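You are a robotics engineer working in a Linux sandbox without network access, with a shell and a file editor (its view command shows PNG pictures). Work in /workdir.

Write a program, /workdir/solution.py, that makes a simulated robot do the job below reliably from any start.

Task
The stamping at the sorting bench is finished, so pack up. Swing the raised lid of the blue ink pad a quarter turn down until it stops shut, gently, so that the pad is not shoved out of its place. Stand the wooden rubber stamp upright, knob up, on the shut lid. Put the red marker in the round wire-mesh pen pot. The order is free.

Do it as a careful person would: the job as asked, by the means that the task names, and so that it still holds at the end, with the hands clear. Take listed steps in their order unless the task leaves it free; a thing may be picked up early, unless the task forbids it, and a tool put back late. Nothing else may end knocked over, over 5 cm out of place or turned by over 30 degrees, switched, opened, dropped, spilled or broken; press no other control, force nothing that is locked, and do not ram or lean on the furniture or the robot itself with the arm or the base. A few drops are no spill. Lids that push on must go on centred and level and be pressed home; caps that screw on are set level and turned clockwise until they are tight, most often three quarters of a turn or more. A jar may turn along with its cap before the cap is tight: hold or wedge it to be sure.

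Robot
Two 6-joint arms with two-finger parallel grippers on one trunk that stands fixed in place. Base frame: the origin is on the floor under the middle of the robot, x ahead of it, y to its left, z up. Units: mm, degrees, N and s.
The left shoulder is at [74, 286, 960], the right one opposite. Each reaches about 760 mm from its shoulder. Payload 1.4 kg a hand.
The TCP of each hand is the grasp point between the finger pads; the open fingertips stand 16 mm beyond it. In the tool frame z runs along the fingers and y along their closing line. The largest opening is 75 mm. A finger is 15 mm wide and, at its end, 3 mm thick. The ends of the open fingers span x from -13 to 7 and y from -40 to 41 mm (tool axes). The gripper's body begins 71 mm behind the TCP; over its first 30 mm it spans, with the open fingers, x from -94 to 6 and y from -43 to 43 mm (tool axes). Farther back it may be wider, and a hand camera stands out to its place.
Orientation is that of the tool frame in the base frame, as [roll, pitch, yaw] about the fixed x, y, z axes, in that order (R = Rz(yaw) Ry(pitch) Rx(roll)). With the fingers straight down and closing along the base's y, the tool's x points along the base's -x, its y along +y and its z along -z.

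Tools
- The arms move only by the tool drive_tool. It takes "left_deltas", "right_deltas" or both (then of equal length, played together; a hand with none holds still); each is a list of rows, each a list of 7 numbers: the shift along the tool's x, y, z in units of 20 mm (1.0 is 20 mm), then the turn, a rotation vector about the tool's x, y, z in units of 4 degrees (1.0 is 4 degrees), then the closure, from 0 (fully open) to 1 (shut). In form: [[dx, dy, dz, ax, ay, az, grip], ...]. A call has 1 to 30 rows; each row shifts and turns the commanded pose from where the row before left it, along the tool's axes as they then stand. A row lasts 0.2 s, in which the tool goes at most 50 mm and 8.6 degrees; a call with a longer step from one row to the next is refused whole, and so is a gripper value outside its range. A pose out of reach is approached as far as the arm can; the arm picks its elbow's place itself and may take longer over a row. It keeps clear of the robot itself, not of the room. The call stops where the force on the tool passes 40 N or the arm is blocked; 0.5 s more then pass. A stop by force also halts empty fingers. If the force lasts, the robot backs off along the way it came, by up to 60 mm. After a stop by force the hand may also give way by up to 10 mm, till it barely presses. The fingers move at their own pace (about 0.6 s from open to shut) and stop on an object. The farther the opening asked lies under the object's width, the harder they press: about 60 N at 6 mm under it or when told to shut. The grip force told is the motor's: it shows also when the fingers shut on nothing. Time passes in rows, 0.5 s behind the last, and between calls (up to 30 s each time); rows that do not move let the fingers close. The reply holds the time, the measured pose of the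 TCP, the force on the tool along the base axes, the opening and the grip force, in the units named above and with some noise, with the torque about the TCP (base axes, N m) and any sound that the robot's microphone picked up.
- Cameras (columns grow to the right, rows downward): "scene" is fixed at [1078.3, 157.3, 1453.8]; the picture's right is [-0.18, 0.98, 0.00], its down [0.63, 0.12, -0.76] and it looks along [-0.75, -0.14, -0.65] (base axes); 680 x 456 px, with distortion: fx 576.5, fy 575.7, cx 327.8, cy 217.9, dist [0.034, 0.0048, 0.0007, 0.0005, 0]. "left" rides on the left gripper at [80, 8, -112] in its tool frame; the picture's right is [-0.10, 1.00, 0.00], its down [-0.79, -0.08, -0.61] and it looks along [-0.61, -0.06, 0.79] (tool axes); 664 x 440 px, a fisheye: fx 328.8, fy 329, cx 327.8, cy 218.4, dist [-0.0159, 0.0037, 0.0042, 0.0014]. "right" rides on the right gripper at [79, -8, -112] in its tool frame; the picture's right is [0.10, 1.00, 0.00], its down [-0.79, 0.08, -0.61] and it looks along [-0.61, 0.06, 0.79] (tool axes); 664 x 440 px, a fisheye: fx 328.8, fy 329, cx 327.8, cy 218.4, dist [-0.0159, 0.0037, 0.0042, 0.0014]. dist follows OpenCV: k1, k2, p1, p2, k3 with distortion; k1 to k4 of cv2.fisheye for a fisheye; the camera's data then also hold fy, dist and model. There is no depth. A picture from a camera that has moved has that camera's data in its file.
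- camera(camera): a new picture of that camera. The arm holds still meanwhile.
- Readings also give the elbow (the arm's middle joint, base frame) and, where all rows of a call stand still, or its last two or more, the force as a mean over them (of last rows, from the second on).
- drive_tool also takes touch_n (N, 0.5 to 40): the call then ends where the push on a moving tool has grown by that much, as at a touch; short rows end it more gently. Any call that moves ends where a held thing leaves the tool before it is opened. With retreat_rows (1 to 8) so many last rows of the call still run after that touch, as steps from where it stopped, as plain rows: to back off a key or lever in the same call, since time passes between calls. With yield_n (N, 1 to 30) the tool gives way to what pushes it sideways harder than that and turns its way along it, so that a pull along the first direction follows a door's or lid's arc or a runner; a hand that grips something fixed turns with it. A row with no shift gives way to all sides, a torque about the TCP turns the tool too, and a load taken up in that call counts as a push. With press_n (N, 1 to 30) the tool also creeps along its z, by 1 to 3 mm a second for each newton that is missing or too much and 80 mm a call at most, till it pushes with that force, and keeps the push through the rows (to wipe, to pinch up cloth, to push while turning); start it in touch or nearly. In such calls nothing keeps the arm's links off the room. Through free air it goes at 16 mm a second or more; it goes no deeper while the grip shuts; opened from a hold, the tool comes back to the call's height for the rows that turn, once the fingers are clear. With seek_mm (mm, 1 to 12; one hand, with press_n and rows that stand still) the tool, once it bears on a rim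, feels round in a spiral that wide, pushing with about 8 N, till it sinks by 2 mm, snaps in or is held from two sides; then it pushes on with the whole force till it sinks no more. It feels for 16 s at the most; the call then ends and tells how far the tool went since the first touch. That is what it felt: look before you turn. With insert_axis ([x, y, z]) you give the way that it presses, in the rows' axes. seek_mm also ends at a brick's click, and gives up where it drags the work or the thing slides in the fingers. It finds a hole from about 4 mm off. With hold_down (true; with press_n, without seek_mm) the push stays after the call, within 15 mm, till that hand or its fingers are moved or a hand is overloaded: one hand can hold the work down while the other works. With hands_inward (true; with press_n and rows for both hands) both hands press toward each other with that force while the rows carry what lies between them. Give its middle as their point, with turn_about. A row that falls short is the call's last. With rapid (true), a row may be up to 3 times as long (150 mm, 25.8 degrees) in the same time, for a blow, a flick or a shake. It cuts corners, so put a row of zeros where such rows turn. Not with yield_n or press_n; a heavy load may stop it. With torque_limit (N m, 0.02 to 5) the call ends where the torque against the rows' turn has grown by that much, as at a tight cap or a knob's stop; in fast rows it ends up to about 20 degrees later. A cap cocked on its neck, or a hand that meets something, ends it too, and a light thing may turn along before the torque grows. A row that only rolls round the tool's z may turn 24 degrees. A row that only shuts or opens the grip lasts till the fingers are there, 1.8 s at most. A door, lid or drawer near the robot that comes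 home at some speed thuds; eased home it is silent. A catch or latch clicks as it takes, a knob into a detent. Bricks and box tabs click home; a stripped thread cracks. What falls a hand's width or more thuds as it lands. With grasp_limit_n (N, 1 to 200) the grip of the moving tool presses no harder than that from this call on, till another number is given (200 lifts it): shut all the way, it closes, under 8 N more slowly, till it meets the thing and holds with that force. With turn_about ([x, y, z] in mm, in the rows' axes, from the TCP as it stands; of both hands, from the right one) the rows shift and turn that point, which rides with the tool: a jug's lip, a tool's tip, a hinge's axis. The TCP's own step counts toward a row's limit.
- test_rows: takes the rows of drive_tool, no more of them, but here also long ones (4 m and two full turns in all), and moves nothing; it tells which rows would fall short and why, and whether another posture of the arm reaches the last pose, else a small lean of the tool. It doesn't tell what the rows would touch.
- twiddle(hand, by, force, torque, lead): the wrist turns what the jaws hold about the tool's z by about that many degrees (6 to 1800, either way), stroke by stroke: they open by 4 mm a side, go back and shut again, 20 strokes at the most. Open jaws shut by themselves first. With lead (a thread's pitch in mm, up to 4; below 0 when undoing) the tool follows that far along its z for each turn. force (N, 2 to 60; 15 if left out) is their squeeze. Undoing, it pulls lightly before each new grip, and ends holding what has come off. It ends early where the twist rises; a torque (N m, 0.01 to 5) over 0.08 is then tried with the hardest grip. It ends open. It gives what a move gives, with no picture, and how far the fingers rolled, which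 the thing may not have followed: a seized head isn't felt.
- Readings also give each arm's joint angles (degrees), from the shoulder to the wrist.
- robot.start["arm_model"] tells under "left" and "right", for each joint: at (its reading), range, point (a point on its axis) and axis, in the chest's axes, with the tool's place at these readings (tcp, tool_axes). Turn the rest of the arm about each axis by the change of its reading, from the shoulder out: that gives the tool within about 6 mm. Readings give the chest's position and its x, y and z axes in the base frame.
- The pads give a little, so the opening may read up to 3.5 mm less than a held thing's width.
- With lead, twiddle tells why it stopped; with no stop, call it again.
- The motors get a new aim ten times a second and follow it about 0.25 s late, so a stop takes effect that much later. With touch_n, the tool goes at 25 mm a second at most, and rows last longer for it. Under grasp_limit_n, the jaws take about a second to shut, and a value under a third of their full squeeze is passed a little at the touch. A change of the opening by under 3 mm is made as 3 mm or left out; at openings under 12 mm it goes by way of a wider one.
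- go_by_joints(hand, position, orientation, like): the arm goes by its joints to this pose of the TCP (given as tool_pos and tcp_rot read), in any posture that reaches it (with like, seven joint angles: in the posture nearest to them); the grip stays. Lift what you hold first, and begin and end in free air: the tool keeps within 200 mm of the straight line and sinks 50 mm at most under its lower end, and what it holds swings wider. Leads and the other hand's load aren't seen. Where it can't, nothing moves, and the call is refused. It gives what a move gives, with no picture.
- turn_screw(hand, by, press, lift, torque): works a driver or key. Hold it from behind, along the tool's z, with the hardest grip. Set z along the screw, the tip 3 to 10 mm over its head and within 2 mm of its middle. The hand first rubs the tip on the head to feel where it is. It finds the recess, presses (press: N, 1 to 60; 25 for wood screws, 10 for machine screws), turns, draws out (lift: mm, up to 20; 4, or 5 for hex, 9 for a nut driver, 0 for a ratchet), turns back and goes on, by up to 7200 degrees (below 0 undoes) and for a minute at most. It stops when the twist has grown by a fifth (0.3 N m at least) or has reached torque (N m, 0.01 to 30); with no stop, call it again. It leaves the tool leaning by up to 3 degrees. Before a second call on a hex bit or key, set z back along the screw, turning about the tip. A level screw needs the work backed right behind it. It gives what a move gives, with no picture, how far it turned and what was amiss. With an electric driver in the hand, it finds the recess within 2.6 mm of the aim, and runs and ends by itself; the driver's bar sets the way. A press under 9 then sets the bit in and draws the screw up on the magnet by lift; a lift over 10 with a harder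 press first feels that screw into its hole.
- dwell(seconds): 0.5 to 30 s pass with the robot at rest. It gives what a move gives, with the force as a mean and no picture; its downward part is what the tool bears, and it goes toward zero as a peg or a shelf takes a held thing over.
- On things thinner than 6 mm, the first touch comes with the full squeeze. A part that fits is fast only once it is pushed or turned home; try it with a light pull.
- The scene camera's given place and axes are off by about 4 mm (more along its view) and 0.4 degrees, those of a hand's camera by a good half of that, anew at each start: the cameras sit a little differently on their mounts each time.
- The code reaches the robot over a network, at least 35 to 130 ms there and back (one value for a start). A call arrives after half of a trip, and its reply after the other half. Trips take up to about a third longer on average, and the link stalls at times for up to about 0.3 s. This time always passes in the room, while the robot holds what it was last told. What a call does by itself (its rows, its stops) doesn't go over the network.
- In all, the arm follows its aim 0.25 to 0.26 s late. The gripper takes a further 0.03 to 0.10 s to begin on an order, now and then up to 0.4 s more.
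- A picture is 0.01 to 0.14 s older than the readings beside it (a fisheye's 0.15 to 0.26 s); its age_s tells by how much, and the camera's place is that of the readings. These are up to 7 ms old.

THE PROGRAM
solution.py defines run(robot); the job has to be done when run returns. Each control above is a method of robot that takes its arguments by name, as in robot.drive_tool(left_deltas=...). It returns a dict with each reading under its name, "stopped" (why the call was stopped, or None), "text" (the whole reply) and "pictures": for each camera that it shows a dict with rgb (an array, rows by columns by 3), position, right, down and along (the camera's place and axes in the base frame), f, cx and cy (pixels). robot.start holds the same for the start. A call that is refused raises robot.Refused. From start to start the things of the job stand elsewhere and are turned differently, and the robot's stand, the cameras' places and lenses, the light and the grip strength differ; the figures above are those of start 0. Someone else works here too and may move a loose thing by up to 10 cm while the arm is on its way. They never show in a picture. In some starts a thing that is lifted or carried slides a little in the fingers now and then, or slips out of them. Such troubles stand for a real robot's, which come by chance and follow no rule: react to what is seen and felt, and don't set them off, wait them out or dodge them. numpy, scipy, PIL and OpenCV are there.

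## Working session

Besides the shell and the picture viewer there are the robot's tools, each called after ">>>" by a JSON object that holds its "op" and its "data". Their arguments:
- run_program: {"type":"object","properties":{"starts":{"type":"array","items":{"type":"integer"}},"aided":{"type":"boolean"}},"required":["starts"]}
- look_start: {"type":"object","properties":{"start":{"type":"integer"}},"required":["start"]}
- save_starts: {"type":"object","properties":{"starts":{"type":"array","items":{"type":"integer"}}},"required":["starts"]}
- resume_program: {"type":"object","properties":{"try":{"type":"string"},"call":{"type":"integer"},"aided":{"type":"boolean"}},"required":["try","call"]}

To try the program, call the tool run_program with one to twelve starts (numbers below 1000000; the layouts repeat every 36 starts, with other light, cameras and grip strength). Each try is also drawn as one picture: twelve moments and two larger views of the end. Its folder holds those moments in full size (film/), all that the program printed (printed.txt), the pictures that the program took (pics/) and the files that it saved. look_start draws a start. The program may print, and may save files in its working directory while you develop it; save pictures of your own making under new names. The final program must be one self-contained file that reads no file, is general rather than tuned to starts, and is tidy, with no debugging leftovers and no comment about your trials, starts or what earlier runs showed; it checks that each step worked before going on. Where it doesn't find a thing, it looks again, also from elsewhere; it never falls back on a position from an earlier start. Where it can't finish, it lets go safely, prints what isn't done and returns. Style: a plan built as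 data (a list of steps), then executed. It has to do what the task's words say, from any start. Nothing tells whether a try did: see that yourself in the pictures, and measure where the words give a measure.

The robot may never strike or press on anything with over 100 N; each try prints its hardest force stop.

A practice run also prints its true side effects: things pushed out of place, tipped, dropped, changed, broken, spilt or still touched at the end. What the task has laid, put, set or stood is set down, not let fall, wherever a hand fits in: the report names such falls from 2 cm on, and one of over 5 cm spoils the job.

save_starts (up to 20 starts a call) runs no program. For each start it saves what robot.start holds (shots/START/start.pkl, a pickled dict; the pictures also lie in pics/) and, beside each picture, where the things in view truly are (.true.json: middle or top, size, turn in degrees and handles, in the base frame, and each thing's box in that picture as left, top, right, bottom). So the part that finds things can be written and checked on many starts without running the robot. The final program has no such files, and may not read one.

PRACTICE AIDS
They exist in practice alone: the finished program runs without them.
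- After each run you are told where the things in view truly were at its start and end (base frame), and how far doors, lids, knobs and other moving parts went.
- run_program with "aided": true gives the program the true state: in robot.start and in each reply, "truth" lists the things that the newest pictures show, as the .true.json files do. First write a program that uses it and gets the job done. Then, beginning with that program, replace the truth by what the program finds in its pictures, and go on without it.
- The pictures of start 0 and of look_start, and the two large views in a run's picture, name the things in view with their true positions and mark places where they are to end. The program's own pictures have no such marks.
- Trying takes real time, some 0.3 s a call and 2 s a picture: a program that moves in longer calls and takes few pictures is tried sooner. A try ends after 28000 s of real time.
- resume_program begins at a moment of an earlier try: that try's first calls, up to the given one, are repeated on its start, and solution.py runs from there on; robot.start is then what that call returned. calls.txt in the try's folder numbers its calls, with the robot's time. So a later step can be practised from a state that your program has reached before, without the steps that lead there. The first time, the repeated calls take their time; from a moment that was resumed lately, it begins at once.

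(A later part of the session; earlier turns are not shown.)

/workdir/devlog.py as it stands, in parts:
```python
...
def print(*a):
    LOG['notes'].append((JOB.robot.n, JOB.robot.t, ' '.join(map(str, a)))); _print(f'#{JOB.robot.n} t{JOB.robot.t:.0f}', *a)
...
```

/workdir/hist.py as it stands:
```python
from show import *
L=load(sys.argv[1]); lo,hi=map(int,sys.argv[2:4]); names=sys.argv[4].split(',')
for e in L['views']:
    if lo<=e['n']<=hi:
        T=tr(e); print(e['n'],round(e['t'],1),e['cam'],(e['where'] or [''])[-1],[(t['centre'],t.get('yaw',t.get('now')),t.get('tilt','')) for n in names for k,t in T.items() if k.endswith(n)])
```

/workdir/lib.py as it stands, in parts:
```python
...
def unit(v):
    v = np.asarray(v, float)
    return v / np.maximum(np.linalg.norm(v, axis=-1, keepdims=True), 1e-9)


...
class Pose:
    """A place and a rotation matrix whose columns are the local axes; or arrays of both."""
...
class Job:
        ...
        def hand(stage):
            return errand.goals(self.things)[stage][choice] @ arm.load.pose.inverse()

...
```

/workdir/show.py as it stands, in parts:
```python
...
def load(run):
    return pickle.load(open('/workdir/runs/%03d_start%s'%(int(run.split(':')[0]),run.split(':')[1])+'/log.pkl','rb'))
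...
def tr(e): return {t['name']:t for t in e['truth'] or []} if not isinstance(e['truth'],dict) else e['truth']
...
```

```bash
cd /workdir && export OMP_NUM_THREADS=1 OPENBLAS_NUM_THREADS=1 && python show.py 44:53 moves 40 106 | cut -c1-220; python show.py 44:53 finds 40 112 | grep -v glance | cut -c1-250; python hist.py 44:53 40 112 marker,pot | cut -c1-200
```

```text
40 103.2 l 3 do/pick/settle [467.8, 106.3, 773.0] lag [2.4, -1.4, 7.2] 0.8 F [0, 0, 3] w 44.0  
41 104.0 l 1 do/pick/settle [460.9, 107.9, 767.1] lag [2.2, -1.7, 5.8] 0.7 F [1, -1, 1] w 44.0  
44 107.9 l 2 do/pick/lower [461.3, 107.9, 758.2] lag [1.2, -1.1, 4.9] 0.6 F [-2, -1, 2] w 44.0  
45 109.0 l 2 do/pick/lower [461.6, 107.5, 752.2] lag [0.6, -0.9, 5.3] 0.6 F [-1, 0, 4] w 44.0  
46 109.8 l 1 do/pick/lower [461.1, 108.1, 746.5] lag [-0.6, 0.2, 4.1] 0.4 F [-3, 0, 1] w 44.0  
47 110.6 l 1 do/pick/lower [460.7, 108.0, 743.0] lag [-2.0, 0.9, 3.6] 0.3 F [-6, 3, 3] w 44.0  
48 111.4 l 1 do/pick/lower [461.0, 108.0, 738.7] lag [-2.9, 1.6, 2.3] 0.5 F [-6, 1, 2] w 44.0  
49 112.3 l 1 do/pick/lower [461.0, 107.8, 738.6] lag [-2.9, 1.4, 5.2] 0.4 F [-4, 2, 3] w 44.0  
50 113.1 l 1 do/pick/lower [460.9, 107.8, 738.4] lag [-3.0, 1.5, 8.0] 0.4 F [-4, 1, 6] w 44.0  
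51 113.9 l 1 do/pick/lower [460.9, 107.6, 738.2] lag [-2.9, 1.3, 10.8] 0.4 F [-4, 2, 7] w 44.1  
52 114.8 l 1 do/pick/lower [461.0, 107.7, 737.9] lag [-2.8, 1.4, 13.5] 0.4 F [-7, 2, 9] w 44.1  
53 115.6 l 1 do/pick/lower [460.9, 107.6, 737.5] lag [-2.9, 1.4, 16.1] 0.5 F [-10, 4, 13] w 44.0  
54 116.8 l 3 do/pick/lower [461.0, 107.8, 738.7] lag [-2.7, 1.6, 4.2] 0.5 F [-2, 0, 3] w 44.0  
57 127.1 l 7 do/pick/grip [463.0, 106.7, 738.7] lag [-0.7, 0.5, 4.2] 0.3 F [-4, 1, 2] w 13.0  
58 129.3 l 8 attempt/do/pick [458.3, 109.2, 786.3] lag [-5.4, 3.1, -8.2] 1.3 F [-1, 0, -3] w 13.0  
60 137.9 l 30 set_down/face/travel [422.4, 175.5, 942.0] lag [-0.4, 0.3, -5.1] 1.0 F [4, -4, -1] w 12.7  
61 140.1 l 8 set_down/face/travel [414.3, 189.6, 974.6] lag [-1.3, 1.1, -4.7] 1.0 F [3, -4, -1] w 12.7  
64 146.2 l 12 do/set_down/travel [540.0, 270.7, 981.4] lag [-0.6, -2.0, 4.9] 1.2 F [1, -2, 2] w 12.7  
67 149.6 l 1 do/set_down/settle [540.3, 274.0, 973.6] lag [-3.0, -1.5, 0.2] 1.0 F [-6, 4, 0] w 12.7  
68 150.6 l 2 do/set_down/lower [542.7, 272.7, 969.5] lag [-0.8, -2.1, 4.1] 1.1 F [0, -1, 2] w 12.7  
69 151.6 l 2 do/set_down/lower [542.4, 272.8, 961.4] lag [-0.0, -1.9, 4.0] 1.2 F [0, -1, 2] w 12.7  
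70 152.7 l 2 do/set_down/lower [542.2, 272.6, 954.0] lag [0.7, -2.0, 4.6] 1.0 F [0, 0, 2] w 12.7  
71 153.7 l 2 do/set_down/lower [540.6, 273.1, 945.9] lag [-0.1, -1.5, 4.5] 1.0 F [-4, 2, 3] w 12.7  
72 154.7 l 2 do/set_down/lower [540.8, 272.9, 937.8] lag [0.1, -1.4, 4.4] 1.0 F [0, -1, 2] w 12.7  
73 155.8 l 2 do/set_down/lower [540.8, 272.8, 929.3] lag [0.2, -1.4, 3.9] 1.0 F [1, -1, 2] w 12.7  
74 156.8 l 2 do/set_down/lower [540.7, 272.8, 921.7] lag [0.2, -1.2, 4.3] 0.9 F [-1, 1, 1] w 12.7  
75 157.8 l 2 do/set_down/lower [540.6, 271.9, 913.5] lag [0.2, -2.0, 4.1] 0.9 F [-2, 2, 2] w 12.7  
76 158.8 l 2 do/set_down/lower [540.4, 272.7, 906.6] lag [-0.0, -1.6, 5.2] 0.9 F [-1, -1, 2] w 12.7  
77 159.9 l 2 do/set_down/lower [541.0, 272.7, 900.5] lag [0.5, -1.5, 7.1] 1.0 F [0, 0, 2] w 12.7  
78 160.9 l 2 do/set_down/lower [541.0, 272.9, 893.2] lag [0.7, -1.2, 7.8] 1.0 F [0, 0, 2] w 12.7  
79 161.9 l 2 do/set_down/lower [540.1, 273.6, 884.4] lag [-0.0, -0.4, 7.0] 0.8 F [-2, 1, 3] w 12.7  
80 162.9 l 2 do/set_down/lower [540.4, 274.2, 876.8] lag [0.0, 0.7, 7.4] 0.9 F [2, -2, 0] w 12.7  
81 163.8 l 1 do/set_down/lower [540.1, 273.0, 870.2] lag [-0.4, 0.3, 6.9] 0.7 F [-1, 1, 1] w 12.7  
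82 164.6 l 1 do/set_down/lower [540.5, 272.8, 867.1] lag [-0.2, 0.3, 7.7] 0.8 F [-2, 3, 3] w 12.7  
83 165.4 l 1 do/set_down/lower [540.1, 273.1, 863.2] lag [-0.7, 0.8, 6.8] 0.7 F [-2, 0, 1] w 12.7  
84 166.2 l 1 do/set_down/lower [540.3, 273.1, 860.0] lag [-0.7, 1.0, 6.6] 0.7 F [-2, 2, 2] w 12.7  
85 167.1 l 1 do/set_down/lower [539.4, 272.9, 856.8] lag [-1.6, 0.9, 6.4] 0.7 F [-2, 2, 1] w 12.7  
86 167.9 l 1 do/set_down/lower [539.7, 273.1, 854.0] lag [-1.3, 1.2, 6.6] 0.8 F [-2, 2, 2] w 12.7  
87 168.7 l 1 do/set_down/lower [539.5, 272.9, 850.6] lag [-1.6, 1.1, 6.2] 0.8 F [-2, 2, 2] w 12.7  
88 169.6 l 1 do/set_down/lower [539.7, 272.9, 847.7] lag [-1.4, 1.2, 6.3] 0.8 F [-3, 3, 3] w 12.7  
89 170.4 l 1 do/set_down/lower [540.3, 272.7, 846.7] lag [-0.8, 1.1, 8.3] 0.9 F [-3, 3, 3] w 12.7  
90 171.2 l 1 do/set_down/lower [541.1, 272.3, 846.9] lag [-0.0, 0.8, 11.5] 1.3 F [-5, 2, 4] w 12.7  
91 172.0 l 1 do/set_down/lower [543.2, 270.9, 846.7] lag [2.1, -0.5, 14.3] 2.0 F [-2, 0, 5] w 12.7  
92 173.1 l 2 do/set_down/lower [543.4, 271.5, 847.4] lag [2.3, 0.2, 3.7] 2.0 F [2, 0, 0] w 12.7  
95 176.9 l 3 set_down/let_go/grip [542.7, 271.7, 847.2] lag [1.6, 0.4, 3.5] 1.5 F [2, -1, 0] w 15.9  {'heard': 'thud'}
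96 178.7 l 6 set_down/let_go/grip [540.8, 272.2, 846.7] lag [-0.3, 0.9, 3.0] 1.2 F [0, 0, 0] w 36.4  
97 181.1 l 7 do/set_down/let_go [514.7, 235.7, 859.7] lag [-4.4, 2.5, -7.9] 1.3 F [-1, 2, -2] w 36.4  
98 182.6 l 4 do/set_down/let_go [516.1, 235.0, 909.9] lag [-3.0, 1.9, -7.7] 1.3 F [0, 1, -2] w 36.4  
99 189.5 l 30 check_marker/overlook/travel [448.6, 290.9, 925.5] lag [-2.4, -0.0, -6.3] 1.1 F [3, -1, -2] w 75.0  
100 191.5 l 7 check_marker/overlook/travel [443.4, 281.6, 938.8] lag [-2.3, -0.1, -4.7] 0.8 F [-1, -1, -2] w 75.0  
103 197.2 l 10 check_marker/overlook/travel [428.5, 198.7, 941.9] lag [-0.4, 1.1, -2.3] 0.6 F [10, -2, 3] w 75.0  
106 203.6 l 14 do/retire/travel [230.2, 505.1, 1017.2] lag [-3.4, -1.6, -0.2] 0.6 F [1, 0, 0] w 75.0  
43 left pick/confirm any None share None -> ('MARKER', [517, 109, 727], 1.73, 'tilt', 0.7, 'sag', -2.4) off None {'MARKER': 1.73} 
43 left pick/confirm again MARKER share 1.0 -> ('MARKER', [517, 109, 727], 1.73, 'tilt', 0.7, 'sag', -2.4) off 3 {} 
56 left pick/confirm any None share None -> ('MARKER', [516, 108, 727], 1.06, 'tilt', 0.2, 'sag', -0.4) off None {'MARKER': 1.06} 
56 left pick/confirm again MARKER share 1.0 -> ('MARKER', [516, 108, 727], 1.06, 'tilt', 0.2, 'sag', -0.4) off 2 {} 
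63 left set_down/look any None share None -> ('POT', [546, 282, 722], 2.05, 'tilt', 5.9, 'sag', -2.8) off None {'POT': 2.05} 
63 left set_down/look again POT share 1.0 -> ('POT', [546, 282, 722], 2.05, 'tilt', 5.9, 'sag', -2.8) off 16 {} 
66 left set_down/confirm any None share None -> ('POT', [551, 279, 722], 0.41, 'tilt', 0.1, 'sag', 0.0) off None {'POT': 0.41} 
66 left set_down/confirm again POT share 0.11 -> ('POT', [551, 279, 722], 0.41, 'tilt', 0.1, 'sag', 0.0) off 6 {} 
94 left set_down/confirm any None share None -> ('POT', [554, 250, 722], 0.62, 'tilt', 2.6, 'sag', 2.8) off None {'POT': 0.62} 
94 left set_down/confirm again POT share 0.32 -> None off None {} 
102 left check_marker/look any None share None -> ('FULL_POT', [549, 258, 722], 1.81, 'tilt', 1.6, 'sag', 0.8) off None {'FULL_POT': 1.81} ['area 49']
102 left check_marker/look again FULL_POT share 1.0 -> ('FULL_POT', [549, 258, 722], 1.81, 'tilt', 1.6, 'sag', 0.8) off 24 {} ['area 49']
105 left check_marker/look any None share None -> ('FULL_POT', [548, 252, 722], 1.42, 'tilt', 0.9, 'sag', -1.8) off None {'FULL_POT': 1.42} 
105 left check_marker/look again FULL_POT share 1.0 -> ('FULL_POT', [548, 252, 722], 1.42, 'tilt', 0.9, 'sag', -1.8) off 6 {} 
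107 scene do/locate any None share None -> ('MARKER', [594, 372, 727], 1.57, 'tilt', 0.1, 'sag', 0.0) off None {'MARKER': 1.57} 
110 left pick/look any None share None -> ('MARKER', [604, 372, 727], 2.21, 'tilt', 5.0, 'sag', 0.7) off None {'MARKER': 2.21} 
110 left pick/look again MARKER share 1.0 -> ('MARKER', [604, 372, 727], 2.21, 'tilt', 5.0, 'sag', 0.7) off 13 {} 
42 104.0 scene glance [([515.0, 105.0, 727.0], -90.0, 90), ([559.0, 280.0, 769.0], -1.0, 0)]
43 104.0 left confirm [([515.0, 105.0, 727.0], -90.0, 90), ([559.0, 280.0, 769.0], -1.0, 0)]
55 116.8 scene glance [([515.0, 105.0, 727.0], -90.0, 90), ([559.0, 280.0, 769.0], -1.0, 0)]
56 116.8 left confirm [([515.0, 105.0, 727.0], -90.0, 90), ([559.0, 280.0, 769.0], -1.0, 0)]
59 129.3 scene glance [([512.0, 112.0, 773.0], -95.0, 91), ([559.0, 280.0, 769.0], -1.0, 0)]
62 140.1 scene glance [([438.0, 216.0, 921.0], 74.0, 155), ([559.0, 280.0, 769.0], -1.0, 0)]
63 140.1 left look [([438.0, 216.0, 921.0], 74.0, 155), ([559.0, 280.0, 769.0], -1.0, 0)]
65 146.2 scene glance [([565.0, 299.0, 932.0], 74.0, 150), ([559.0, 280.0, 769.0], -1.0, 0)]
66 146.2 left confirm [([565.0, 299.0, 932.0], 74.0, 150), ([559.0, 280.0, 769.0], -1.0, 0)]
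93 173.1 scene glance [([570.0, 305.0, 800.0], 75.0, 147), ([553.0, 250.0, 769.0], 0.0, 0)]
94 173.1 left confirm [([570.0, 305.0, 800.0], 75.0, 147), ([553.0, 250.0, 769.0], 0.0, 0)]
101 191.5 scene glance [([590.0, 366.0, 727.0], 147.0, 90), ([557.0, 249.0, 769.0], 3.0, 0)]
102 191.5 left look [([590.0, 366.0, 727.0], 147.0, 90), ([557.0, 249.0, 769.0], 3.0, 0)]
104 197.2 scene glance [([590.0, 366.0, 727.0], 147.0, 90), ([557.0, 249.0, 769.0], 3.0, 0)]
105 197.2 left look [([590.0, 366.0, 727.0], 147.0, 90), ([557.0, 249.0, 769.0], 3.0, 0)]
107 203.6 scene locate [([590.0, 366.0, 727.0], 147.0, 90), ([557.0, 249.0, 769.0], 3.0, 0)]
109 209.0 scene glance [([590.0, 366.0, 727.0], 147.0, 90), ([557.0, 249.0, 769.0], 3.0, 0)]
110 209.0 left look [([590.0, 366.0, 727.0], 147.0, 90), ([557.0, 249.0, 769.0], 3.0, 0)]
111 209.0 scene glance [([590.0, 366.0, 727.0], 147.0, 90), ([557.0, 249.0, 769.0], 3.0, 0)]
112 209.0 scene glance [([590.0, 366.0, 727.0], 147.0, 90), ([557.0, 249.0, 769.0], 3.0, 0)]
```

```bash
cd /workdir && export OMP_NUM_THREADS=1 OPENBLAS_NUM_THREADS=1 && python show.py 44:53 views "[63,65,66,93,94,102]" 0.75
```

```text
[63, 65, 66, 93, 94, 102]
```

View /workdir/v/s.png

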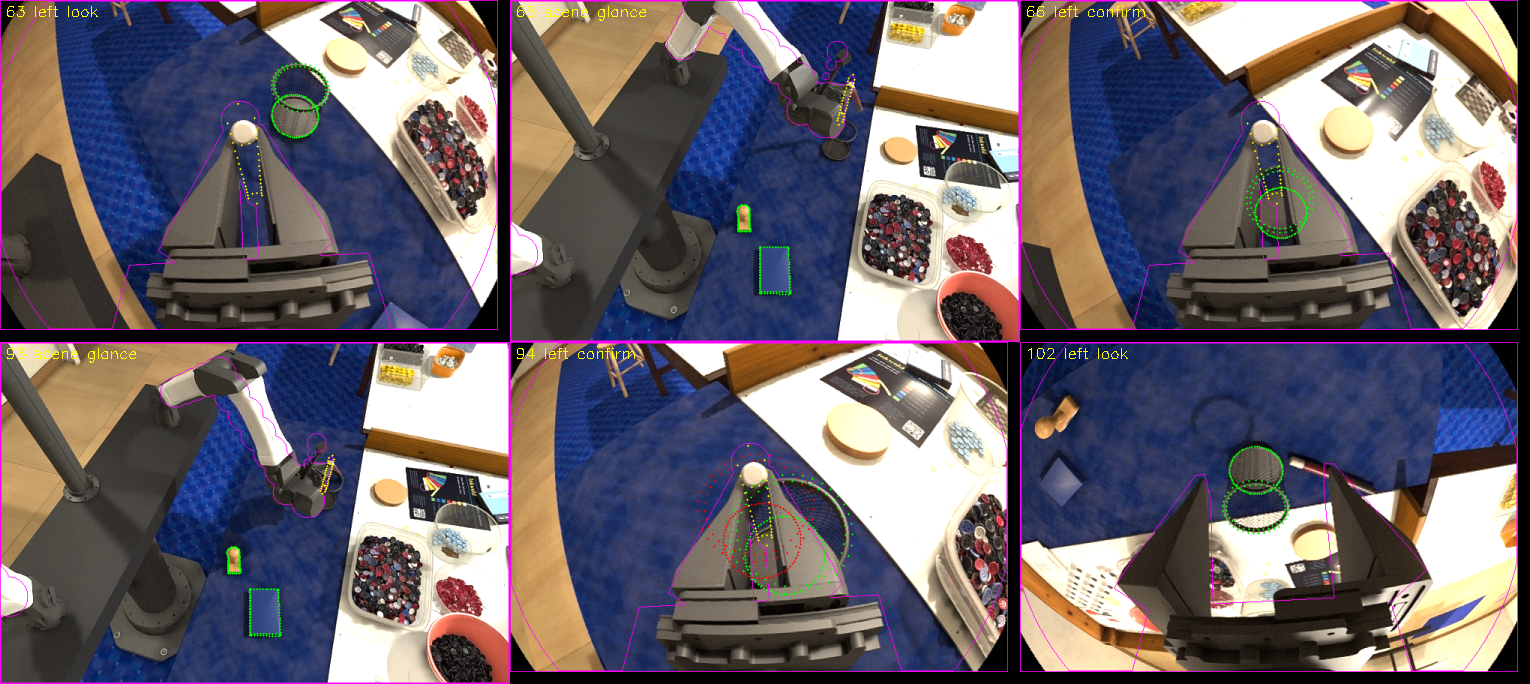

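```bash
cd /workdir && cat src/c_view.py
```

```text
# ---------------------------------------------------------------- finding things in a picture

class Sighting(namedtuple("Sighting", "shape pose score tilt sag", defaults=(1.0, np.eye(3), 0.0))):
    """Where a thing was seen and how well, and how much the hand that saw it was tilted and too low."""

    @property
    def place(self):
        return self.pose.outer(self.shape.key_spot)

    def offset(self, other):
        """How far apart two sightings are; a turn counts as far as it moves the thing's ends."""
        yaw, period = turn_vector(self.pose.axes @ other.pose.axes.T)[2], 360 if self.shape.yaws[-1] > 180 else 180
        turned = abs((yaw + period / 2) % period - period / 2) * (len(self.shape.yaws) > 1)
        return np.linalg.norm(self.place - other.place) + np.radians(turned) * self.shape.span

    def matches(self, other, within=25):
        return self.shape is other.shape and self.offset(other) < within

    def turned_like(self, other):
        """A thing that looks the same after a half turn is taken to face the way it did before."""
        flip = self.shape.yaws[-1] < 180 and self.pose.axes[:, 0] @ other.pose.axes[:, 0] < 0
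        return self._replace(pose=self.pose @ Pose(np.zeros(3), turn(Z, 180 * flip)))

    def overlaps(self, other):
        middles = other.pose.inner(self.pose.outer(self.shape.balls[:, :3]))
        return other.shape.solids[0].distance(middles).min() <= 0


def camera_pose(picture):
    axes = np.column_stack([picture["right"], picture["down"], picture["along"]])
    return Pose(picture["position"], Rotation.from_matrix(axes).as_matrix())


def colour_maps(rgb):
    r, g, b = cv2.split(cv2.GaussianBlur(rgb, (0, 0), 0.8))
    warm, light = (r - b) / (r + b + 10), (r + g + b) / 3
    redness = (r - g) / (r + g + 10)
    cloth = abs(warm + 0.42) <= max(0.2, np.percentile(abs(warm + 0.42), 2))
    blueness, glow = warm / np.median(warm[cloth]), np.log2((light + 1) / np.median(light[cloth] + 1))
    tin = ramp(-warm, -0.1, 0.0)
    return [ramp(warm, 0.05, 0.15) * ramp(redness, -0.03, 0.01) * ramp(redness, 0.36, 0.26) * ramp(g - b, 0, 6) * ramp(r, 45, 75),
            ramp(redness, 0.08, 0.2) * ramp(warm, 0.03, 0.14) * ramp((g - b) / (r + 10), 0.2, 0.1),
            ramp(light, 60, 110) * ramp(abs(warm), 0.25, 0.15),
            ramp(abs(warm), 0.26, 0.14) * ramp(light, 150, 115) * ramp(redness, 0.2, 0.1),
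            tin,
            tin * (0.3 + 0.7 * ramp(blueness, 0.75, 0.55) * ramp(glow + 1.5 * blueness, 1.5, 1.2)),
            tin * (0.3 + 0.7 * ramp(blueness, 0.03, 0.15) * ramp(glow + 0.8 * blueness, 0.85, 1.1)),
            np.full_like(light, 0.65),
            ramp(-warm, 0.04, 0.14)]


def edge_maps(rgb, cloth):
    """For each direction, how much each pixel lies on a straight edge, measured against the cloth's own mottle."""
    smooth = cv2.GaussianBlur(np.sqrt(rgb + 10), (0, 0), 0.7)
    gx, gy = cv2.Scharr(smooth, -1, 1, 0), cv2.Scharr(smooth, -1, 0, 1)
    mottle = np.vstack([gx[cloth], gy[cloth]]) if cloth.sum() > 2000 else gx.reshape(-1, 3)
    size = np.linalg.norm(mottle, axis=1)
    mottle = mottle[size <= np.percentile(size, 85)]
    spread = mottle.T @ mottle / len(mottle)
    whiten = np.linalg.inv(np.linalg.cholesky(spread + (0.03 * np.trace(spread) + 1e-6) * np.eye(3))).astype(np.float32)
    gx, gy = gx @ whiten.T, gy @ whiten.T
    v, u = np.mgrid[-6:7, -6:7]
    maps = []
    for angle in np.arange(EDGE_BINS) * np.pi / EDGE_BINS:
        c, s = float(np.cos(angle)), float(np.sin(angle))
        line = np.exp(-(u * c + v * s) ** 2 / 18 - (v * c - u * s) ** 2 / 0.4).astype(np.float32)
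        line /= line.sum()
        across = np.square(cv2.filter2D(gy * c - gx * s, -1, line)) @ np.ones(3, np.float32)
        along = cv2.filter2D(np.square(gx * c + gy * s) @ np.ones(3, np.float32), -1, line)
        maps.append(across / (cv2.dilate(across, np.ones((3, 3))) + 2 * along + 6))
    return maps


class Lens:
    """A camera at a pose, and the parts of its picture in which it can't see the bench."""

    def __init__(self, picture, camera):
        self.picture, self.camera = picture, camera
        self.blind = np.ones(picture["rgb"].shape[:2], bool)
        self.blind[2:-2, 2:-2] = False
        if picture["model"] == "fisheye":
            v, u = np.indices(self.blind.shape)
            self.blind |= np.hypot(u - picture["cx"], v - picture["cy"]) > 1.04 * picture["f"]

    def project(self, points):
        p = self.picture
        x, y, z = np.moveaxis(self.camera.inner(points).astype(np.float32), -1, 0)
        k = [float(value) for value in p["dist"]]
        if p["model"] == "fisheye":
            radius = np.sqrt(x * x + y * y) + 1e-6
            angle = np.arctan2(radius, z)
            s = angle * angle
            scale = angle * (1 + s * (k[0] + s * (k[1] + s * (k[2] + s * k[3])))) / radius
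            x, y = x * scale, y * scale
        else:
            z = np.maximum(z, 1)
            x, y = np.clip(x / z, -2, 2), np.clip(y / z, -2, 2)
            s = x * x + y * y
            scale = 1 + s * (k[0] + s * (k[1] + s * k[4]))
            x, y = (x * scale + 2 * k[2] * x * y + k[3] * (s + 2 * x * x),
                    y * scale + 2 * k[3] * x * y + k[2] * (s + 2 * y * y))
        return p["cx"] + p["f"] * x, p["cy"] + p["fy"] * y

    def pixels(self, points):
        u, v = self.project(points)
        height, width = self.blind.shape
        return np.clip(v + 0.5, 0, height - 1).astype(int), np.clip(u + 0.5, 0, width - 1).astype(int)

    def pixels_per_mm(self, point):
        return self.picture["f"] / np.linalg.norm(point - self.camera.at)

    def sees(self, points):
        return ~self.blind[self.pixels(points)]

    def hull_mask(self, points):
        corners = cv2.convexHull(np.column_stack(self.project(points)).astype(np.int32))
        return cv2.fillConvexPoly(np.zeros(self.blind.shape, np.uint8), corners, 1) > 0

    def hide_hulls(self, hulls):
        for points in hulls:
            self.blind |= self.hull_mask(points)

    def hide_balls(self, balls):
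        mask = np.zeros(self.blind.shape, np.uint8)
        for ball, u, v in zip(balls, *self.project(balls[:, :3])):
            if self.camera.inner(ball[:3])[2] > ball[3]:
                cv2.circle(mask, (int(u), int(v)), int(ball[3] * self.pixels_per_mm(ball[:3])), 1, -1)
        self.blind |= mask > 0


class View(Lens):
    """A picture with the evidence for edges and colours in it."""
    UNSEEN, NO_EVIDENCE = np.array([0.2] * EDGE_BINS + [0.8] * len(COLOURS)), 0.2 * 0.8 ** 2

    def __init__(self, picture):
        super().__init__(picture, camera_pose(picture))
        self.tcp, self.likeliest = None, np.zeros(6)
        rgb = np.asarray(picture["rgb"], np.float32)
        colours = colour_maps(rgb)
        self.maps = np.stack(edge_maps(rgb, colours[-1] > 0.9) + colours)

    def mount(self, arm):
        """Put the camera where the hand is believed to be. Fits will lean back a little toward the plain reading."""
        self.camera, self.tcp = arm.pose @ arm.camera, arm.pose.at
        self.likeliest = 0.35 * np.array([0, 0, 0, *turn_vector(arm.tilt)[:2], -arm.sag])

    def evidence(self, reach):
        """The maps with each edge spread over so many pixels to either side, and neutral where the camera is blind."""
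        maps, reach = self.maps.copy(), round(reach)
        maps[:, self.blind] = self.UNSEEN[:, None]
        for edges in maps[:EDGE_BINS * (reach > 0)]:
            disc = cv2.getStructuringElement(cv2.MORPH_ELLIPSE, (2 * reach + 1,) * 2)
            edges[:] = cv2.GaussianBlur(cv2.dilate(edges, disc), (0, 0), reach / 2)
        return maps

    def share_seen(self, shape, pose):
        return self.sees(pose.outer(shape.template(pose.inner(self.camera.at), 6).points)).mean()

    def area(self, colour, outline):
        """About how many square millimetres of a colour show within an outline."""
        return self.maps[colour][self.hull_mask(outline) & ~self.blind].sum() / self.pixels_per_mm(outline.mean(0)) ** 2

    def scorer(self, shape, pose, step, maps):
        """A function that rates poses near this one: the mean edge evidence, scaled down where colours are amiss."""
        template = shape.template(pose.inner(self.camera.at), step)
        u0, v0 = self.project(pose.outer(template.points))
        u1, v1 = self.project(pose.outer(template.points + template.tangents))
        bins = np.rint(np.arctan2(v1 - v0, u1 - u0) * EDGE_BINS / np.pi).astype(int) % EDGE_BINS
        weights = np.hypot(u1 - u0, v1 - v0)
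        points, layers = np.vstack([template.points, template.spots]), np.concatenate([bins, template.colours])

        def rate(poses):
            values = maps[(layers, *self.pixels(poses.outer(points)))]
            return values[:, :len(bins)] @ weights / weights.sum() * values[:, len(bins):].mean(1) ** 2

        return rate

    def candidates(self, shape, middle, radius, count):
        """The best few distinct (x, y, yaw) on a coarse grid, for the thing at rest."""
        line = np.arange(-radius, radius + 1, 5.0)
        spots = np.stack(np.meshgrid(middle[0] + line, middle[1] + line, [BENCH_Z]), -1).reshape(-1, 3)
        key = self.pixels(spots + shape.rest.outer(shape.key_spot))
        coloured = cv2.dilate(self.maps[shape.key_colour] * ~self.blind, np.ones((5, 5)))[key] > 0.5
        distances = np.hypot(*(spots - middle)[:, :2].T)
        spots = spots[(coloured | (distances < 20)) & (distances <= radius) & within_reach(spots)]
        if not len(spots):
            return []
        scale = self.pixels_per_mm(np.median(spots, axis=0))
        maps = self.evidence(3 * scale)
        tiles = np.floor(spots[:, :2] * scale / (0.25 * self.picture["f"])) @ [1, 1000]
        scores = np.zeros((len(spots), len(shape.yaws)))
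        for tile, (i, yaw) in product(np.unique(tiles), enumerate(shape.yaws)):
            poses = Pose(spots[tiles == tile], turn(Z, yaw)) @ shape.rest
            scores[tiles == tile, i] = self.scorer(shape, Pose(poses.at.mean(0), poses.axes[0]), 12, maps)(poses)
        best = []
        while len(best) < count and scores.max() > 0.05:
            i, j = np.unravel_index(scores.argmax(), scores.shape)
            best.append((*spots[i, :2], shape.yaws[j]))
            alike = np.cos(np.radians(shape.yaws - shape.yaws[j])) > 0.9
            scores[np.ix_(np.linalg.norm(spots - spots[i], axis=1) < 11, alike)] = 0
        return best

    def fit(self, shape, poses_of, spread, doubt, reaches, likeliest=0.0):
        """Climb to the best parameters by the cross-entropy method; doubt is each one's prior deviation.
        The score is 0 for no evidence at all, and 1 for a fair match of the part that is in sight."""
        random = np.random.default_rng(0)
        mean, root = np.zeros(len(spread)), np.diag(spread)
        for maps in reaches:
            rate = self.scorer(shape, poses_of(mean[None])[0], 3.5, maps)
            for _ in range(6):
                tries = mean + random.normal(size=(90, len(mean))) @ root
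                unlikely = 0.006 * np.square((tries - likeliest) / doubt).sum(1)
                elite = tries[np.argsort(rate(poses_of(tries)) - unlikely)[-14:]]
                root = np.linalg.cholesky(0.5 * root.T @ root + 0.5 * (elite - mean).T @ (elite - mean) / len(elite)).T
                mean = elite.mean(0)
        poses = poses_of(mean[None])
        share = max(self.share_seen(shape, poses[0]), 0.65)
        return mean, float(rate(poses)[0] - self.NO_EVIDENCE) / (shape.fair - self.NO_EVIDENCE) / share

    def refine(self, shape, x, y, yaw, reaches):
        """Fit the thing at rest. A hand's camera is not quite where it is read, so its tilt and height are fitted too."""
        eye, pivot = self.camera.at, shape.rest.outer(shape.key_spot)[2] * Z
        tcp, loose = (eye, 0.05) if self.tcp is None else (self.tcp, 1.0)

        def frames(p):
            tilt = Rotation.from_rotvec(p[:, 3:5] @ [X, Y], degrees=True).as_matrix()
            up, sight = tilt[:, :, 2], np.array([x, y, BENCH_Z]) + pivot + p[:, :2] @ [X, Y] - eye
            depth = (up @ (tcp - eye) - (tcp[2] - BENCH_Z - pivot[2] - p[:, 5])) / np.sum(up * sight, axis=1)
            return tilt, Pose(eye + depth[:, None] * sight - tilt @ pivot, tilt @ turn(Z, yaw + p[:, 2])) @ shape.rest

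        best, score = self.fit(shape, lambda p: frames(p)[1], [3, 3, 4, 2 * loose, 2 * loose, 3 * loose],
                               [99, 99, 99, 3 * loose, 3 * loose, 5 * loose], reaches, self.likeliest)
        tilt, pose = (item[0] for item in frames(best[None]))
        if shape is FLAT_PAD and score > 0.5:
            score *= 0.5 + 0.5 * ramp(self.edge_evidence(FlatLid(), pose, 1.0), 0.35, 0.5)
        return Sighting(shape, Pose(tcp + (pose.at - tcp) @ tilt - best[5] * Z, tilt.T @ pose.axes), score, tilt.T, best[5])

    def find(self, shape, middle, radius, *guesses):
        """Sightings of the thing within a radius of a place, the best first."""
        candidates = [*guesses, *self.candidates(shape, np.array(middle, float), radius, 6 if radius < 200 else 9)]
        if not candidates:
            return []
        scale = self.pixels_per_mm(np.array([*candidates[0][:2], BENCH_Z]))
        reaches = [self.evidence(mm * scale) for mm in (2.5, 1.0, 0)]
        return sorted((self.refine(shape, *candidate, reaches) for candidate in candidates), key=lambda found: -found.score)

    def find_any(self, shapes, middle, radius, *guesses):
        """The same for any of several forms. The lid of a flat pad is not to be taken for a shut pad."""
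        found = [new for shape in shapes for new in self.find(shape, middle, radius, *guesses)]
        lids = [new.pose.outer(Pad.WIDTH * Y) for new in found if new.shape is FLAT_PAD and new.score > 0.9]
        found = [new for new in found if not (new.shape is SHUT_PAD and any(np.linalg.norm(new.place - lid) < 90 for lid in lids))]
        return sorted(found, key=lambda new: -new.score)

    def find_again(self, old, shapes):
        """The best sighting near an earlier one, or None. It takes less to believe that the thing has stayed."""
        guess = (*old.place[:2], turn_vector(old.pose.axes @ old.shape.rest.axes.T)[2])
        found = [new.turned_like(old) for new in self.find_any(shapes, old.place, 130, guess)]
        found = [new for new in found if new.score > (0.35 if new.matches(old) else 1)]
        merits = [new.score + 0.3 if new.offset(old) < 25 else new.score * self.share_seen(new.shape, new.pose) for new in found]
        return found[np.argmax(merits)] if found else None

    def edge_evidence(self, shape, pose, within):
        """How well a thing's edges show within so many mm, whatever glare does to its colours."""
        maps = self.evidence(min(within * self.pixels_per_mm(pose.outer(shape.key_spot)), 14))
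        maps[EDGE_BINS:] = 1
        return self.scorer(shape, pose, 3.5, maps)(pose[None])[0]

    def find_held(self, shape, hand, grasped):
        """The pose in the hand of a thing that may have slid or swung between the fingers since it was grasped."""
        reaches = [self.evidence(reach) for reach in (9, 3, 0)]
        for maps in reaches:
            maps[CLOTH] = 1
        doubt = np.array([4, 2, 5, 2, 10, 2])

        def slid(p):
            return Pose(p[:, :3], Rotation.from_rotvec(p[:, 3:], degrees=True).as_matrix()) @ grasped

        unmoved = self.fit(shape, lambda p: hand @ slid(p), np.ones(6), np.full(6, 2), reaches[1:])[1]
        fits = [self.fit(shape, lambda p: hand @ slid(p), doubt * boldness, doubt, reaches) for boldness in (0.5, 1, 2)]
        score, best = max(((score - 0.04 * np.square(p / doubt).sum(), p) for p, score in fits), key=lambda fit: fit[0])
        return slid(best[None])[0] if score > max(unmoved + 0.25, 0.9) else grasped


def within_reach(points):
    sideways = abs(points[..., 1]) - 300
    return (np.hypot(points[..., 0] - 60, sideways) < 760) & (points[..., 0] > -50)
```

```bash
cd /workdir && export OMP_NUM_THREADS=1 OPENBLAS_NUM_THREADS=1 && cat held.py && cat src/b_shapes.py
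```

```text
"""held.py RUN:START... : believed against true marker while held"""
from show import *
def true_marker(t):
    yaw,tilt=t['yaw'],t['tilt']; return np.array(t['centre']),yaw,tilt
for run in sys.argv[1:]:
  L=load(run)
  for e in L['views']:
    T=tr(e)
    for side,a in e['arms'].items():
        if a['load'] and a['load'][0]=='MARKER' and 'red marker' in T:
            P=Pose(*a['pose'])@Pose(*a['load'][1]); t=T['red marker']; G=Pose(*a['load'][2]); H=Pose(*a['load'][1])
            cap=T.get('marker cap'); c=P.outer(74.5*Z); ax=P.axes[:,2]
            s=f"{run} {e['n']} {e['cam']} {e['where'][-1]} centre err {(c-t['centre']).round()} axis {ax.round(2)} tilt {np.degrees(np.arccos(ax[2])):.0f}/{t['tilt']}"
            if cap: d=unit(np.array(cap['centre'])-t['centre']); s+=f" true axis {d.round(2)} cap end err {(P.outer(164.5*Z)-(np.array(t['centre'])+90*d)).round()} white end err {(P.at-(np.array(t['centre'])-74.5*d)).round()}"
            print(s,'learned',turn_vector(a['tilt']).round(1),round(a['sag'],1),'slid',separation(G,H).round())


# ---------------------------------------------------------------- what the things look like

EDGE_BINS = 12
WOOD, RED, WHITE, GREY, TIN, FELT, LID, HIDDEN, CLOTH = COLOURS = range(EDGE_BINS, EDGE_BINS + 9)

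# Outline points with their tangents, and points that should show a colour, in the thing's own frame.
Template = namedtuple("Template", "points tangents spots colours")


class Box:
    def __init__(self, low, high, pose=ORIGIN):
        self.low, self.high, self.pose = np.array(low, float), np.array(high, float), pose

    def outline(self, eye, step):
        points, tangents = [], []
        for axis, corner in product(range(3), product(*zip(self.low, self.high))):
            if corner[axis] == self.low[axis] and self.high[axis] - self.low[axis] > 10:
                line = np.outer(spaced(0, self.high[axis] - self.low[axis], step), np.eye(3)[axis]) + corner
                points.append(self.pose.outer(line))
                tangents.append(np.tile(self.pose.axes[:, axis], (len(line), 1)))
        return np.vstack(points), np.vstack(tangents)

    def covers(self, eye, points, beyond):
        """Whether the sight line to each point (with beyond: also past it) runs through the box."""
        start = self.pose.inner(eye)
        ray = self.pose.inner(points) - start + 1e-9
        a, b = (self.low + 0.5 - start) / ray, (self.high - 0.5 - start) / ray
        enter, leave = np.minimum(a, b).max(1), np.maximum(a, b).min(1)
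        return (enter < leave) & (beyond | (enter < 1))

    def distance(self, points):
        local = self.pose.inner(points)
        return np.linalg.norm(local - np.clip(local, self.low, self.high), axis=-1)


class Ball:
    def __init__(self, middle, radius):
        self.middle, self.radius = np.array(middle, float), radius

    def outline(self, eye, step):
        sight = unit(self.middle - eye)
        spokes = turn(sight, spaced(0, 360, np.degrees(step / self.radius))) @ unit(np.cross(sight, [0.6, 0.7, 0.1]))
        return self.middle + self.radius * spokes, np.cross(sight, spokes)

    def covers(self, eye, points, beyond):
        ray = unit(points - eye)
        depth = ray @ (self.middle - eye)
        near = np.linalg.norm(eye + depth[:, None] * ray - self.middle, axis=1) < self.radius - 0.5
        return near & (beyond | (depth < np.linalg.norm(points - eye, axis=1)))

    def distance(self, points):
        return np.linalg.norm(points - self.middle, axis=-1) - self.radius


class Post:
    """An upright cylinder."""

    def __init__(self, foot, radius, height):
        self.foot, self.radius, self.height = np.array(foot, float), radius, height

    def distance(self, points):
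        x, y, z = np.moveaxis(points - self.foot, -1, 0)
        return np.hypot(np.maximum(np.hypot(x, y) - self.radius, 0), z - np.clip(z, 0, self.height))


def seen_outline(solids, eye, step, silhouette):
    points, tangents = map(np.vstack, zip(*(solid.outline(eye, step) for solid in solids)))
    hidden = np.any([solid.covers(eye, points, silhouette) for solid in solids], axis=0)
    shown = ~hidden | hidden.all()
    return points[shown], tangents[shown]


def ring(radius, height, step):
    spokes = turn(Z, spaced(0, 360, np.degrees(step / radius))) @ X
    return radius * spokes + height * Z, np.cross(Z, spokes)


def painted(*groups):
    spots = np.vstack([np.reshape(points, (-1, 3)) for _, points in groups]).astype(float)
    return spots, np.concatenate([np.full(np.size(points) // 3, colour) for colour, points in groups])


class Pad:
    """The ink pad: origin under its middle, x along the hinge, the hinge at +y."""
    name = "ink pad"
    HALF_LENGTH, HALF_WIDTH, WIDTH, HINGE_Z, FELT_Z, TOP = 55.0, 36.0, 72.0, 8.0, 10.0, 15.0
    rest, key_spot, key_colour, span = ORIGIN, 8 * Z, TIN, 66.0

    def __init__(self, lid_angle, lid_colour, fair):
        self.lid_angle, self.lid_colour, self.fair = lid_angle, lid_colour, fair
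        self.yaws = np.arange(0, 360 if lid_angle else 180, 7.5)
        a, b = self.HALF_LENGTH, self.HALF_WIDTH
        self.lid = Pose(np.array([0, b, self.HINGE_Z]), turn(X, -lid_angle))
        self.solids = [Box([-a, -b, 0], [a, b, self.TOP])] if not lid_angle else [
            Box([-a, -b, 5], [a, b, 7]),
            Box([5.5 - a, 4.5 - b, 8.8], [a - 5.5, b - 4.5, self.FELT_Z]),
            Box([0.5 - a, 0.5 - 2 * b, 0], [a - 0.5, -1, 7.5], self.lid)]

    def template(self, eye, step):
        face = np.array(list(product([-36, -12, 12, 36], [-18, 18], [self.FELT_Z])))
        lid = self.lid.outer(face - [0, self.HALF_WIDTH, 5])
        behind = 122 if self.lid_angle > 90 else 50
        around = [*product([-35, 35], [-50, behind], [0]), (-69, 0, 0), (69, 0, 0)]
        hidden = self.solids[-1].covers(eye, face, False)
        faces = [(FELT, face[~hidden]), (HIDDEN, face[hidden]), (self.lid_colour, lid[::2])] if self.lid_angle else [(LID, lid)]
        return Template(*seen_outline(self.solids, eye, 2 * step, False), *painted(*faces, (CLOTH, around)))


class FlatLid:
    """The far edges of a lid that lies flat open, which are all that tell it from one that stands."""
    key_spot = Pad.key_spot

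    def template(self, eye, step):
        whole = FLAT_PAD.template(eye, step)
        far = whole.points[:, 1] > Pad.HALF_WIDTH + 16
        return whole._replace(points=whole.points[far], tangents=whole.tangents[far])


class Stamp:
    """The stamp: origin under its foot, z up to the knob, x along the block."""
    name = "rubber stamp"
    KNOB, KNOB_RADIUS = 60.5 * Z, 16.3
    key_spot, key_colour, span = 20 * Z, WOOD, 45.0
    solids = [Box([-30, -15, 3], [30, 15, 16]), Ball(KNOB, KNOB_RADIUS), Ball(47 * Z, 11), Ball(36 * Z, 7), Ball(25 * Z, 8)]
    balls = np.array([[0, 0, 60.5, 17], [0, 0, 36, 12], *product([-22, 0, 22], [-7, 7], [10], [10])], float)

    def __init__(self, rest, fair):
        self.rest, self.fair, self.upright = rest, fair, rest.axes[2, 2] > 0.99
        self.yaws = np.arange(0, 180 if self.upright else 360, 15.0)

    def template(self, eye, step):
        points, tangents = seen_outline(self.solids, eye, step, True)
        middles = np.where(points[:, 2:] > 30, self.KNOB, 12 * Z)
        away = np.cross(tangents, unit(points - eye))
        around = points + 6 * unit(away * np.sum(away * (points - middles), axis=1, keepdims=True))
        around = around[points[:, 2] < 22]
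        wood = [*product([-22, 22], [-8, 8], [16]), *product([-8, 8], [-8, 8], [61]), (0, 0, 40), (0, 0, 20)]
        return Template(points, tangents, *painted((WOOD, wood), (CLOTH, around[::max(1, len(around) // 6)])))


class Marker:
    """The marker: origin at the white end, z along it to the cap's end."""
    name = "red marker"
    LENGTH, RADIUS, BARREL = 164.5, 7.0, (20.0, 118.5)
    rest = Pose(np.array([-LENGTH / 2, 0, RADIUS]), turn(Y, 90))
    key_spot, key_colour, span, yaws, fair = LENGTH / 2 * Z, RED, LENGTH / 2, np.arange(0, 360, 5.0), 0.38
    solids = [Post((0, 0, 0), RADIUS + 1, LENGTH)]
    balls = np.array([[0, 0, z, 8] for z in np.linspace(7, LENGTH - 7, 12)])

    def template(self, eye, step):
        side = unit(np.cross(Z, eye))
        front = np.cross(side, Z) * self.RADIUS

        def along(low, high, offsets, gap):
            return np.array([z * Z + offset * side for z in spaced(low, high, gap) for offset in offsets])

        sides = along(2, self.LENGTH - 2, (-self.RADIUS, self.RADIUS), 3 * step)
        bands = [z * Z + front + offset * side for z in self.BARREL for offset in (-2, 2)]
        ends = [z * Z + front * np.sign((eye[2] - z) * (1 if z else -1)) * -0.8 for z in (0, self.LENGTH)]
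        tangents = [Z] * len(sides) + [side] * (len(bands) + len(ends))
        return Template(np.vstack([sides, bands, ends]), np.array(tangents), *painted(
            (WHITE, along(2, 14, (-2, 2), 6) + front), (RED, along(*self.BARREL, (-4, 4), 17) + 0.8 * front),
            (GREY, along(122, self.LENGTH, (-3, 3), 14) + 0.9 * front), (CLOTH, along(0, self.LENGTH, (-14, 14), 55))))


class Pot:
    """The pen pot: origin under its middle."""
    name = "pen pot"
    RADIUS, HEIGHT = 40.0, 98.0
    rest, key_spot, key_colour, span, yaws, fair = ORIGIN, 2 * Z, GREY, RADIUS, np.zeros(1), 0.32

    def __init__(self, *contents):
        self.solids = [Post((0, 0, 0), self.RADIUS + 1, self.HEIGHT), *contents]

    def template(self, eye, step):
        rim, rim_tangents = ring(self.RADIUS - 1.5, self.HEIGHT - 2, 2 * step)
        across = 2.4 * unit(np.cross(rim_tangents, rim - eye))
        foot, foot_tangents = ring(self.RADIUS, 1.5, step)
        foot[foot @ eye < self.RADIUS ** 2, 2] = 8
        return Template(np.vstack([rim + across, rim - across, foot]), np.vstack([rim_tangents, rim_tangents, foot_tangents]),
                        *painted((GREY, rim[::max(1, len(rim) // 10)]), (GREY, ring(30, 2, 20)[0]), (CLOTH, ring(52, 0, 32)[0])))


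SHUT_PAD, OPEN_PAD, FLAT_PAD = PAD_FORMS = Pad(0.0, LID, 0.48), Pad(85.0, TIN, 0.42), Pad(180.0, LID, 0.40)
MARKER, POT, FULL_POT = Marker(), Pot(), Pot(Post(Pot.HEIGHT * Z, 68, 70))
STAMP, STAMP_ON_LID = Stamp(ORIGIN, 0.36), Stamp(Pose(Pad.TOP * Z), 0.36)
STAMP_ON_SIDE, STAMP_ON_END = Stamp(Pose([0, 20, 16], turn(X, 90)), 0.39), Stamp(Pose([-20, 0, 35], turn(Y, 108.5)), 0.43)
```

```bash
cd /workdir && export OMP_NUM_THREADS=1 OPENBLAS_NUM_THREADS=1 && cat > heldset.py <<'EOF'
"""collect hand views with a held thing -> v/held.pkl"""
from show import *
import re
out=[]
for f in sorted(glob.glob('runs/0*/log.pkl')):
    try: L=pickle.load(open(f,'rb'))
    except Exception: continue
    r,s=re.match(r'runs/(\d+)_start(\d+)',f).groups()
    for i,e in enumerate(L['views']):
        if e['cam']=='scene' or 'camera' not in e or 'arms' not in e: continue
        a=e['arms'][e['cam']]; T=tr(e)
        if a['load'] and a['load'][0]=='MARKER' and len(a['load'])>2:
            p=L['views'][i-1]
            if 'red marker' not in T and p['cam']=='scene' and p['n']==e['n']-1: T=tr(p)
            if 'red marker' in T: out.append((f'{int(r)}:{s}',e,T['red marker'],T.get('marker cap'),p if p['cam']=='scene' and p['n']==e['n']-1 else None))
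pickle.dump(out,open('v/held.pkl','wb')); print(len(out))
EOF
python heldset.py; cat > heldstat.py <<'EOF'
from show import *
D=pickle.load(open('v/held.pkl','rb'))
def true_axis(t):
    y,k=np.radians([t['yaw'],t['tilt']]); return np.array([np.sin(k)*np.sin(y)*-1,np.sin(k)*np.cos(y),np.cos(k)])
def swing(hand,G,ax):
    a=hand.axes.T@ax; g=G.axes[:,2]
    return (np.degrees(np.arctan2(a[0],a[2])-np.arctan2(g[0],g[2]))+180)%360-180
if __name__=='__main__':
  for run,e,t,cap,p in D[:6]+D[-3:]:
    a=e['arms'][e['cam']]; print(run,t,cap and unit(np.array(cap['centre'])-t['centre']).round(2),true_axis(t).round(2),(Pose(*a['pose'])@Pose(*a['load'][1])).axes[:,2].round(2))
EOF
python heldstat.py | cut -c1-400
```

```text
Traceback (most recent call last):
  File "/workdir/heldset.py", line 9, in <module>
    for i,e in enumerate(L['views']):
                         ~^^^^^^^^^
TypeError: list indices must be integers or slices, not str
Traceback (most recent call last):
  File "/workdir/heldstat.py", line 2, in <module>
    D=pickle.load(open('v/held.pkl','rb'))
                  ~~~~^^^^^^^^^^^^^^^^^^^
FileNotFoundError: [Errno 2] No such file or directory: 'v/held.pkl'
```

```bash
cd /workdir && export OMP_NUM_THREADS=1 OPENBLAS_NUM_THREADS=1 && sed -i "s/    r,s=re.match/    if not isinstance(L,dict): continue\n    r,s=re.match/" heldset.py && python heldset.py; python heldstat.py | cut -c1-400
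```

```text
137
10:10 {'name': 'red marker', 'centre': [353.0, 19.0, 911.0], 'size': [14.0, 14.0, 149.0], 'yaw': -13.0, 'tilt': 170, 'foot_top_z': [836.0, 986.0]} [ 0.01  0.16 -0.99] [ 0.04  0.17 -0.98] [-0.01  0.31 -0.95]
10:10 {'name': 'red marker', 'centre': [442.0, 185.0, 921.0], 'size': [14.0, 14.0, 149.0], 'yaw': 121.0, 'tilt': 158, 'foot_top_z': [848.0, 993.0]} [ 0.36  0.09 -0.93] [-0.32 -0.19 -0.93] [ 0.33 -0.01 -0.95]
10:10 {'name': 'red marker', 'centre': [458.0, 186.0, 810.0], 'size': [14.0, 14.0, 149.0], 'yaw': 121.0, 'tilt': 158, 'foot_top_z': [737.0, 882.0]} [ 0.34  0.13 -0.93] [-0.32 -0.19 -0.93] [ 0.31  0.04 -0.95]
10:11 {'name': 'red marker', 'centre': [277.0, 358.0, 933.0], 'size': [14.0, 14.0, 149.0], 'yaw': 74.0, 'tilt': 177, 'foot_top_z': [858.0, 1008.0]} [ 0.   -0.04 -1.  ] [-0.05  0.01 -1.  ] [ 0.04 -0.02 -1.  ]
10:11 {'name': 'red marker', 'centre': [403.0, 288.0, 934.0], 'size': [14.0, 14.0, 149.0], 'yaw': -63.0, 'tilt': 176, 'foot_top_z': [859.0, 1009.0]} [ 0.07  0.01 -1.  ] [ 0.06  0.03 -1.  ] [ 0.03  0.04 -1.  ]
10:11 {'name': 'red marker', 'centre': [405.0, 281.0, 814.0], 'size': [14.0, 14.0, 149.0], 'yaw': -60.0, 'tilt': 175, 'foot_top_z': [739.0, 889.0]} [ 0.06 -0.07 -1.  ] [ 0.08  0.04 -1.  ] [ 0.01 -0.04 -1.  ]
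44:53 {'name': 'red marker', 'centre': [438.0, 216.0, 921.0], 'size': [14.0, 14.0, 149.0], 'yaw': 74.0, 'tilt': 155, 'foot_top_z': [850.0, 992.0]} [ 0.24  0.34 -0.91] [-0.41  0.12 -0.91] [-0.02 -0.   -1.  ]
44:53 {'name': 'red marker', 'centre': [565.0, 299.0, 932.0], 'size': [14.0, 14.0, 149.0], 'yaw': 74.0, 'tilt': 150, 'foot_top_z': [863.0, 1001.0]} [ 0.31  0.4  -0.86] [-0.48  0.14 -0.87] [ 0.01 -0.01 -1.  ]
44:53 {'name': 'red marker', 'centre': [570.0, 305.0, 800.0], 'size': [14.0, 14.0, 149.0], 'yaw': 75.0, 'tilt': 147, 'foot_top_z': [733.0, 868.0]} None [-0.53  0.14 -0.84] [ 0.02  0.02 -1.  ]
```

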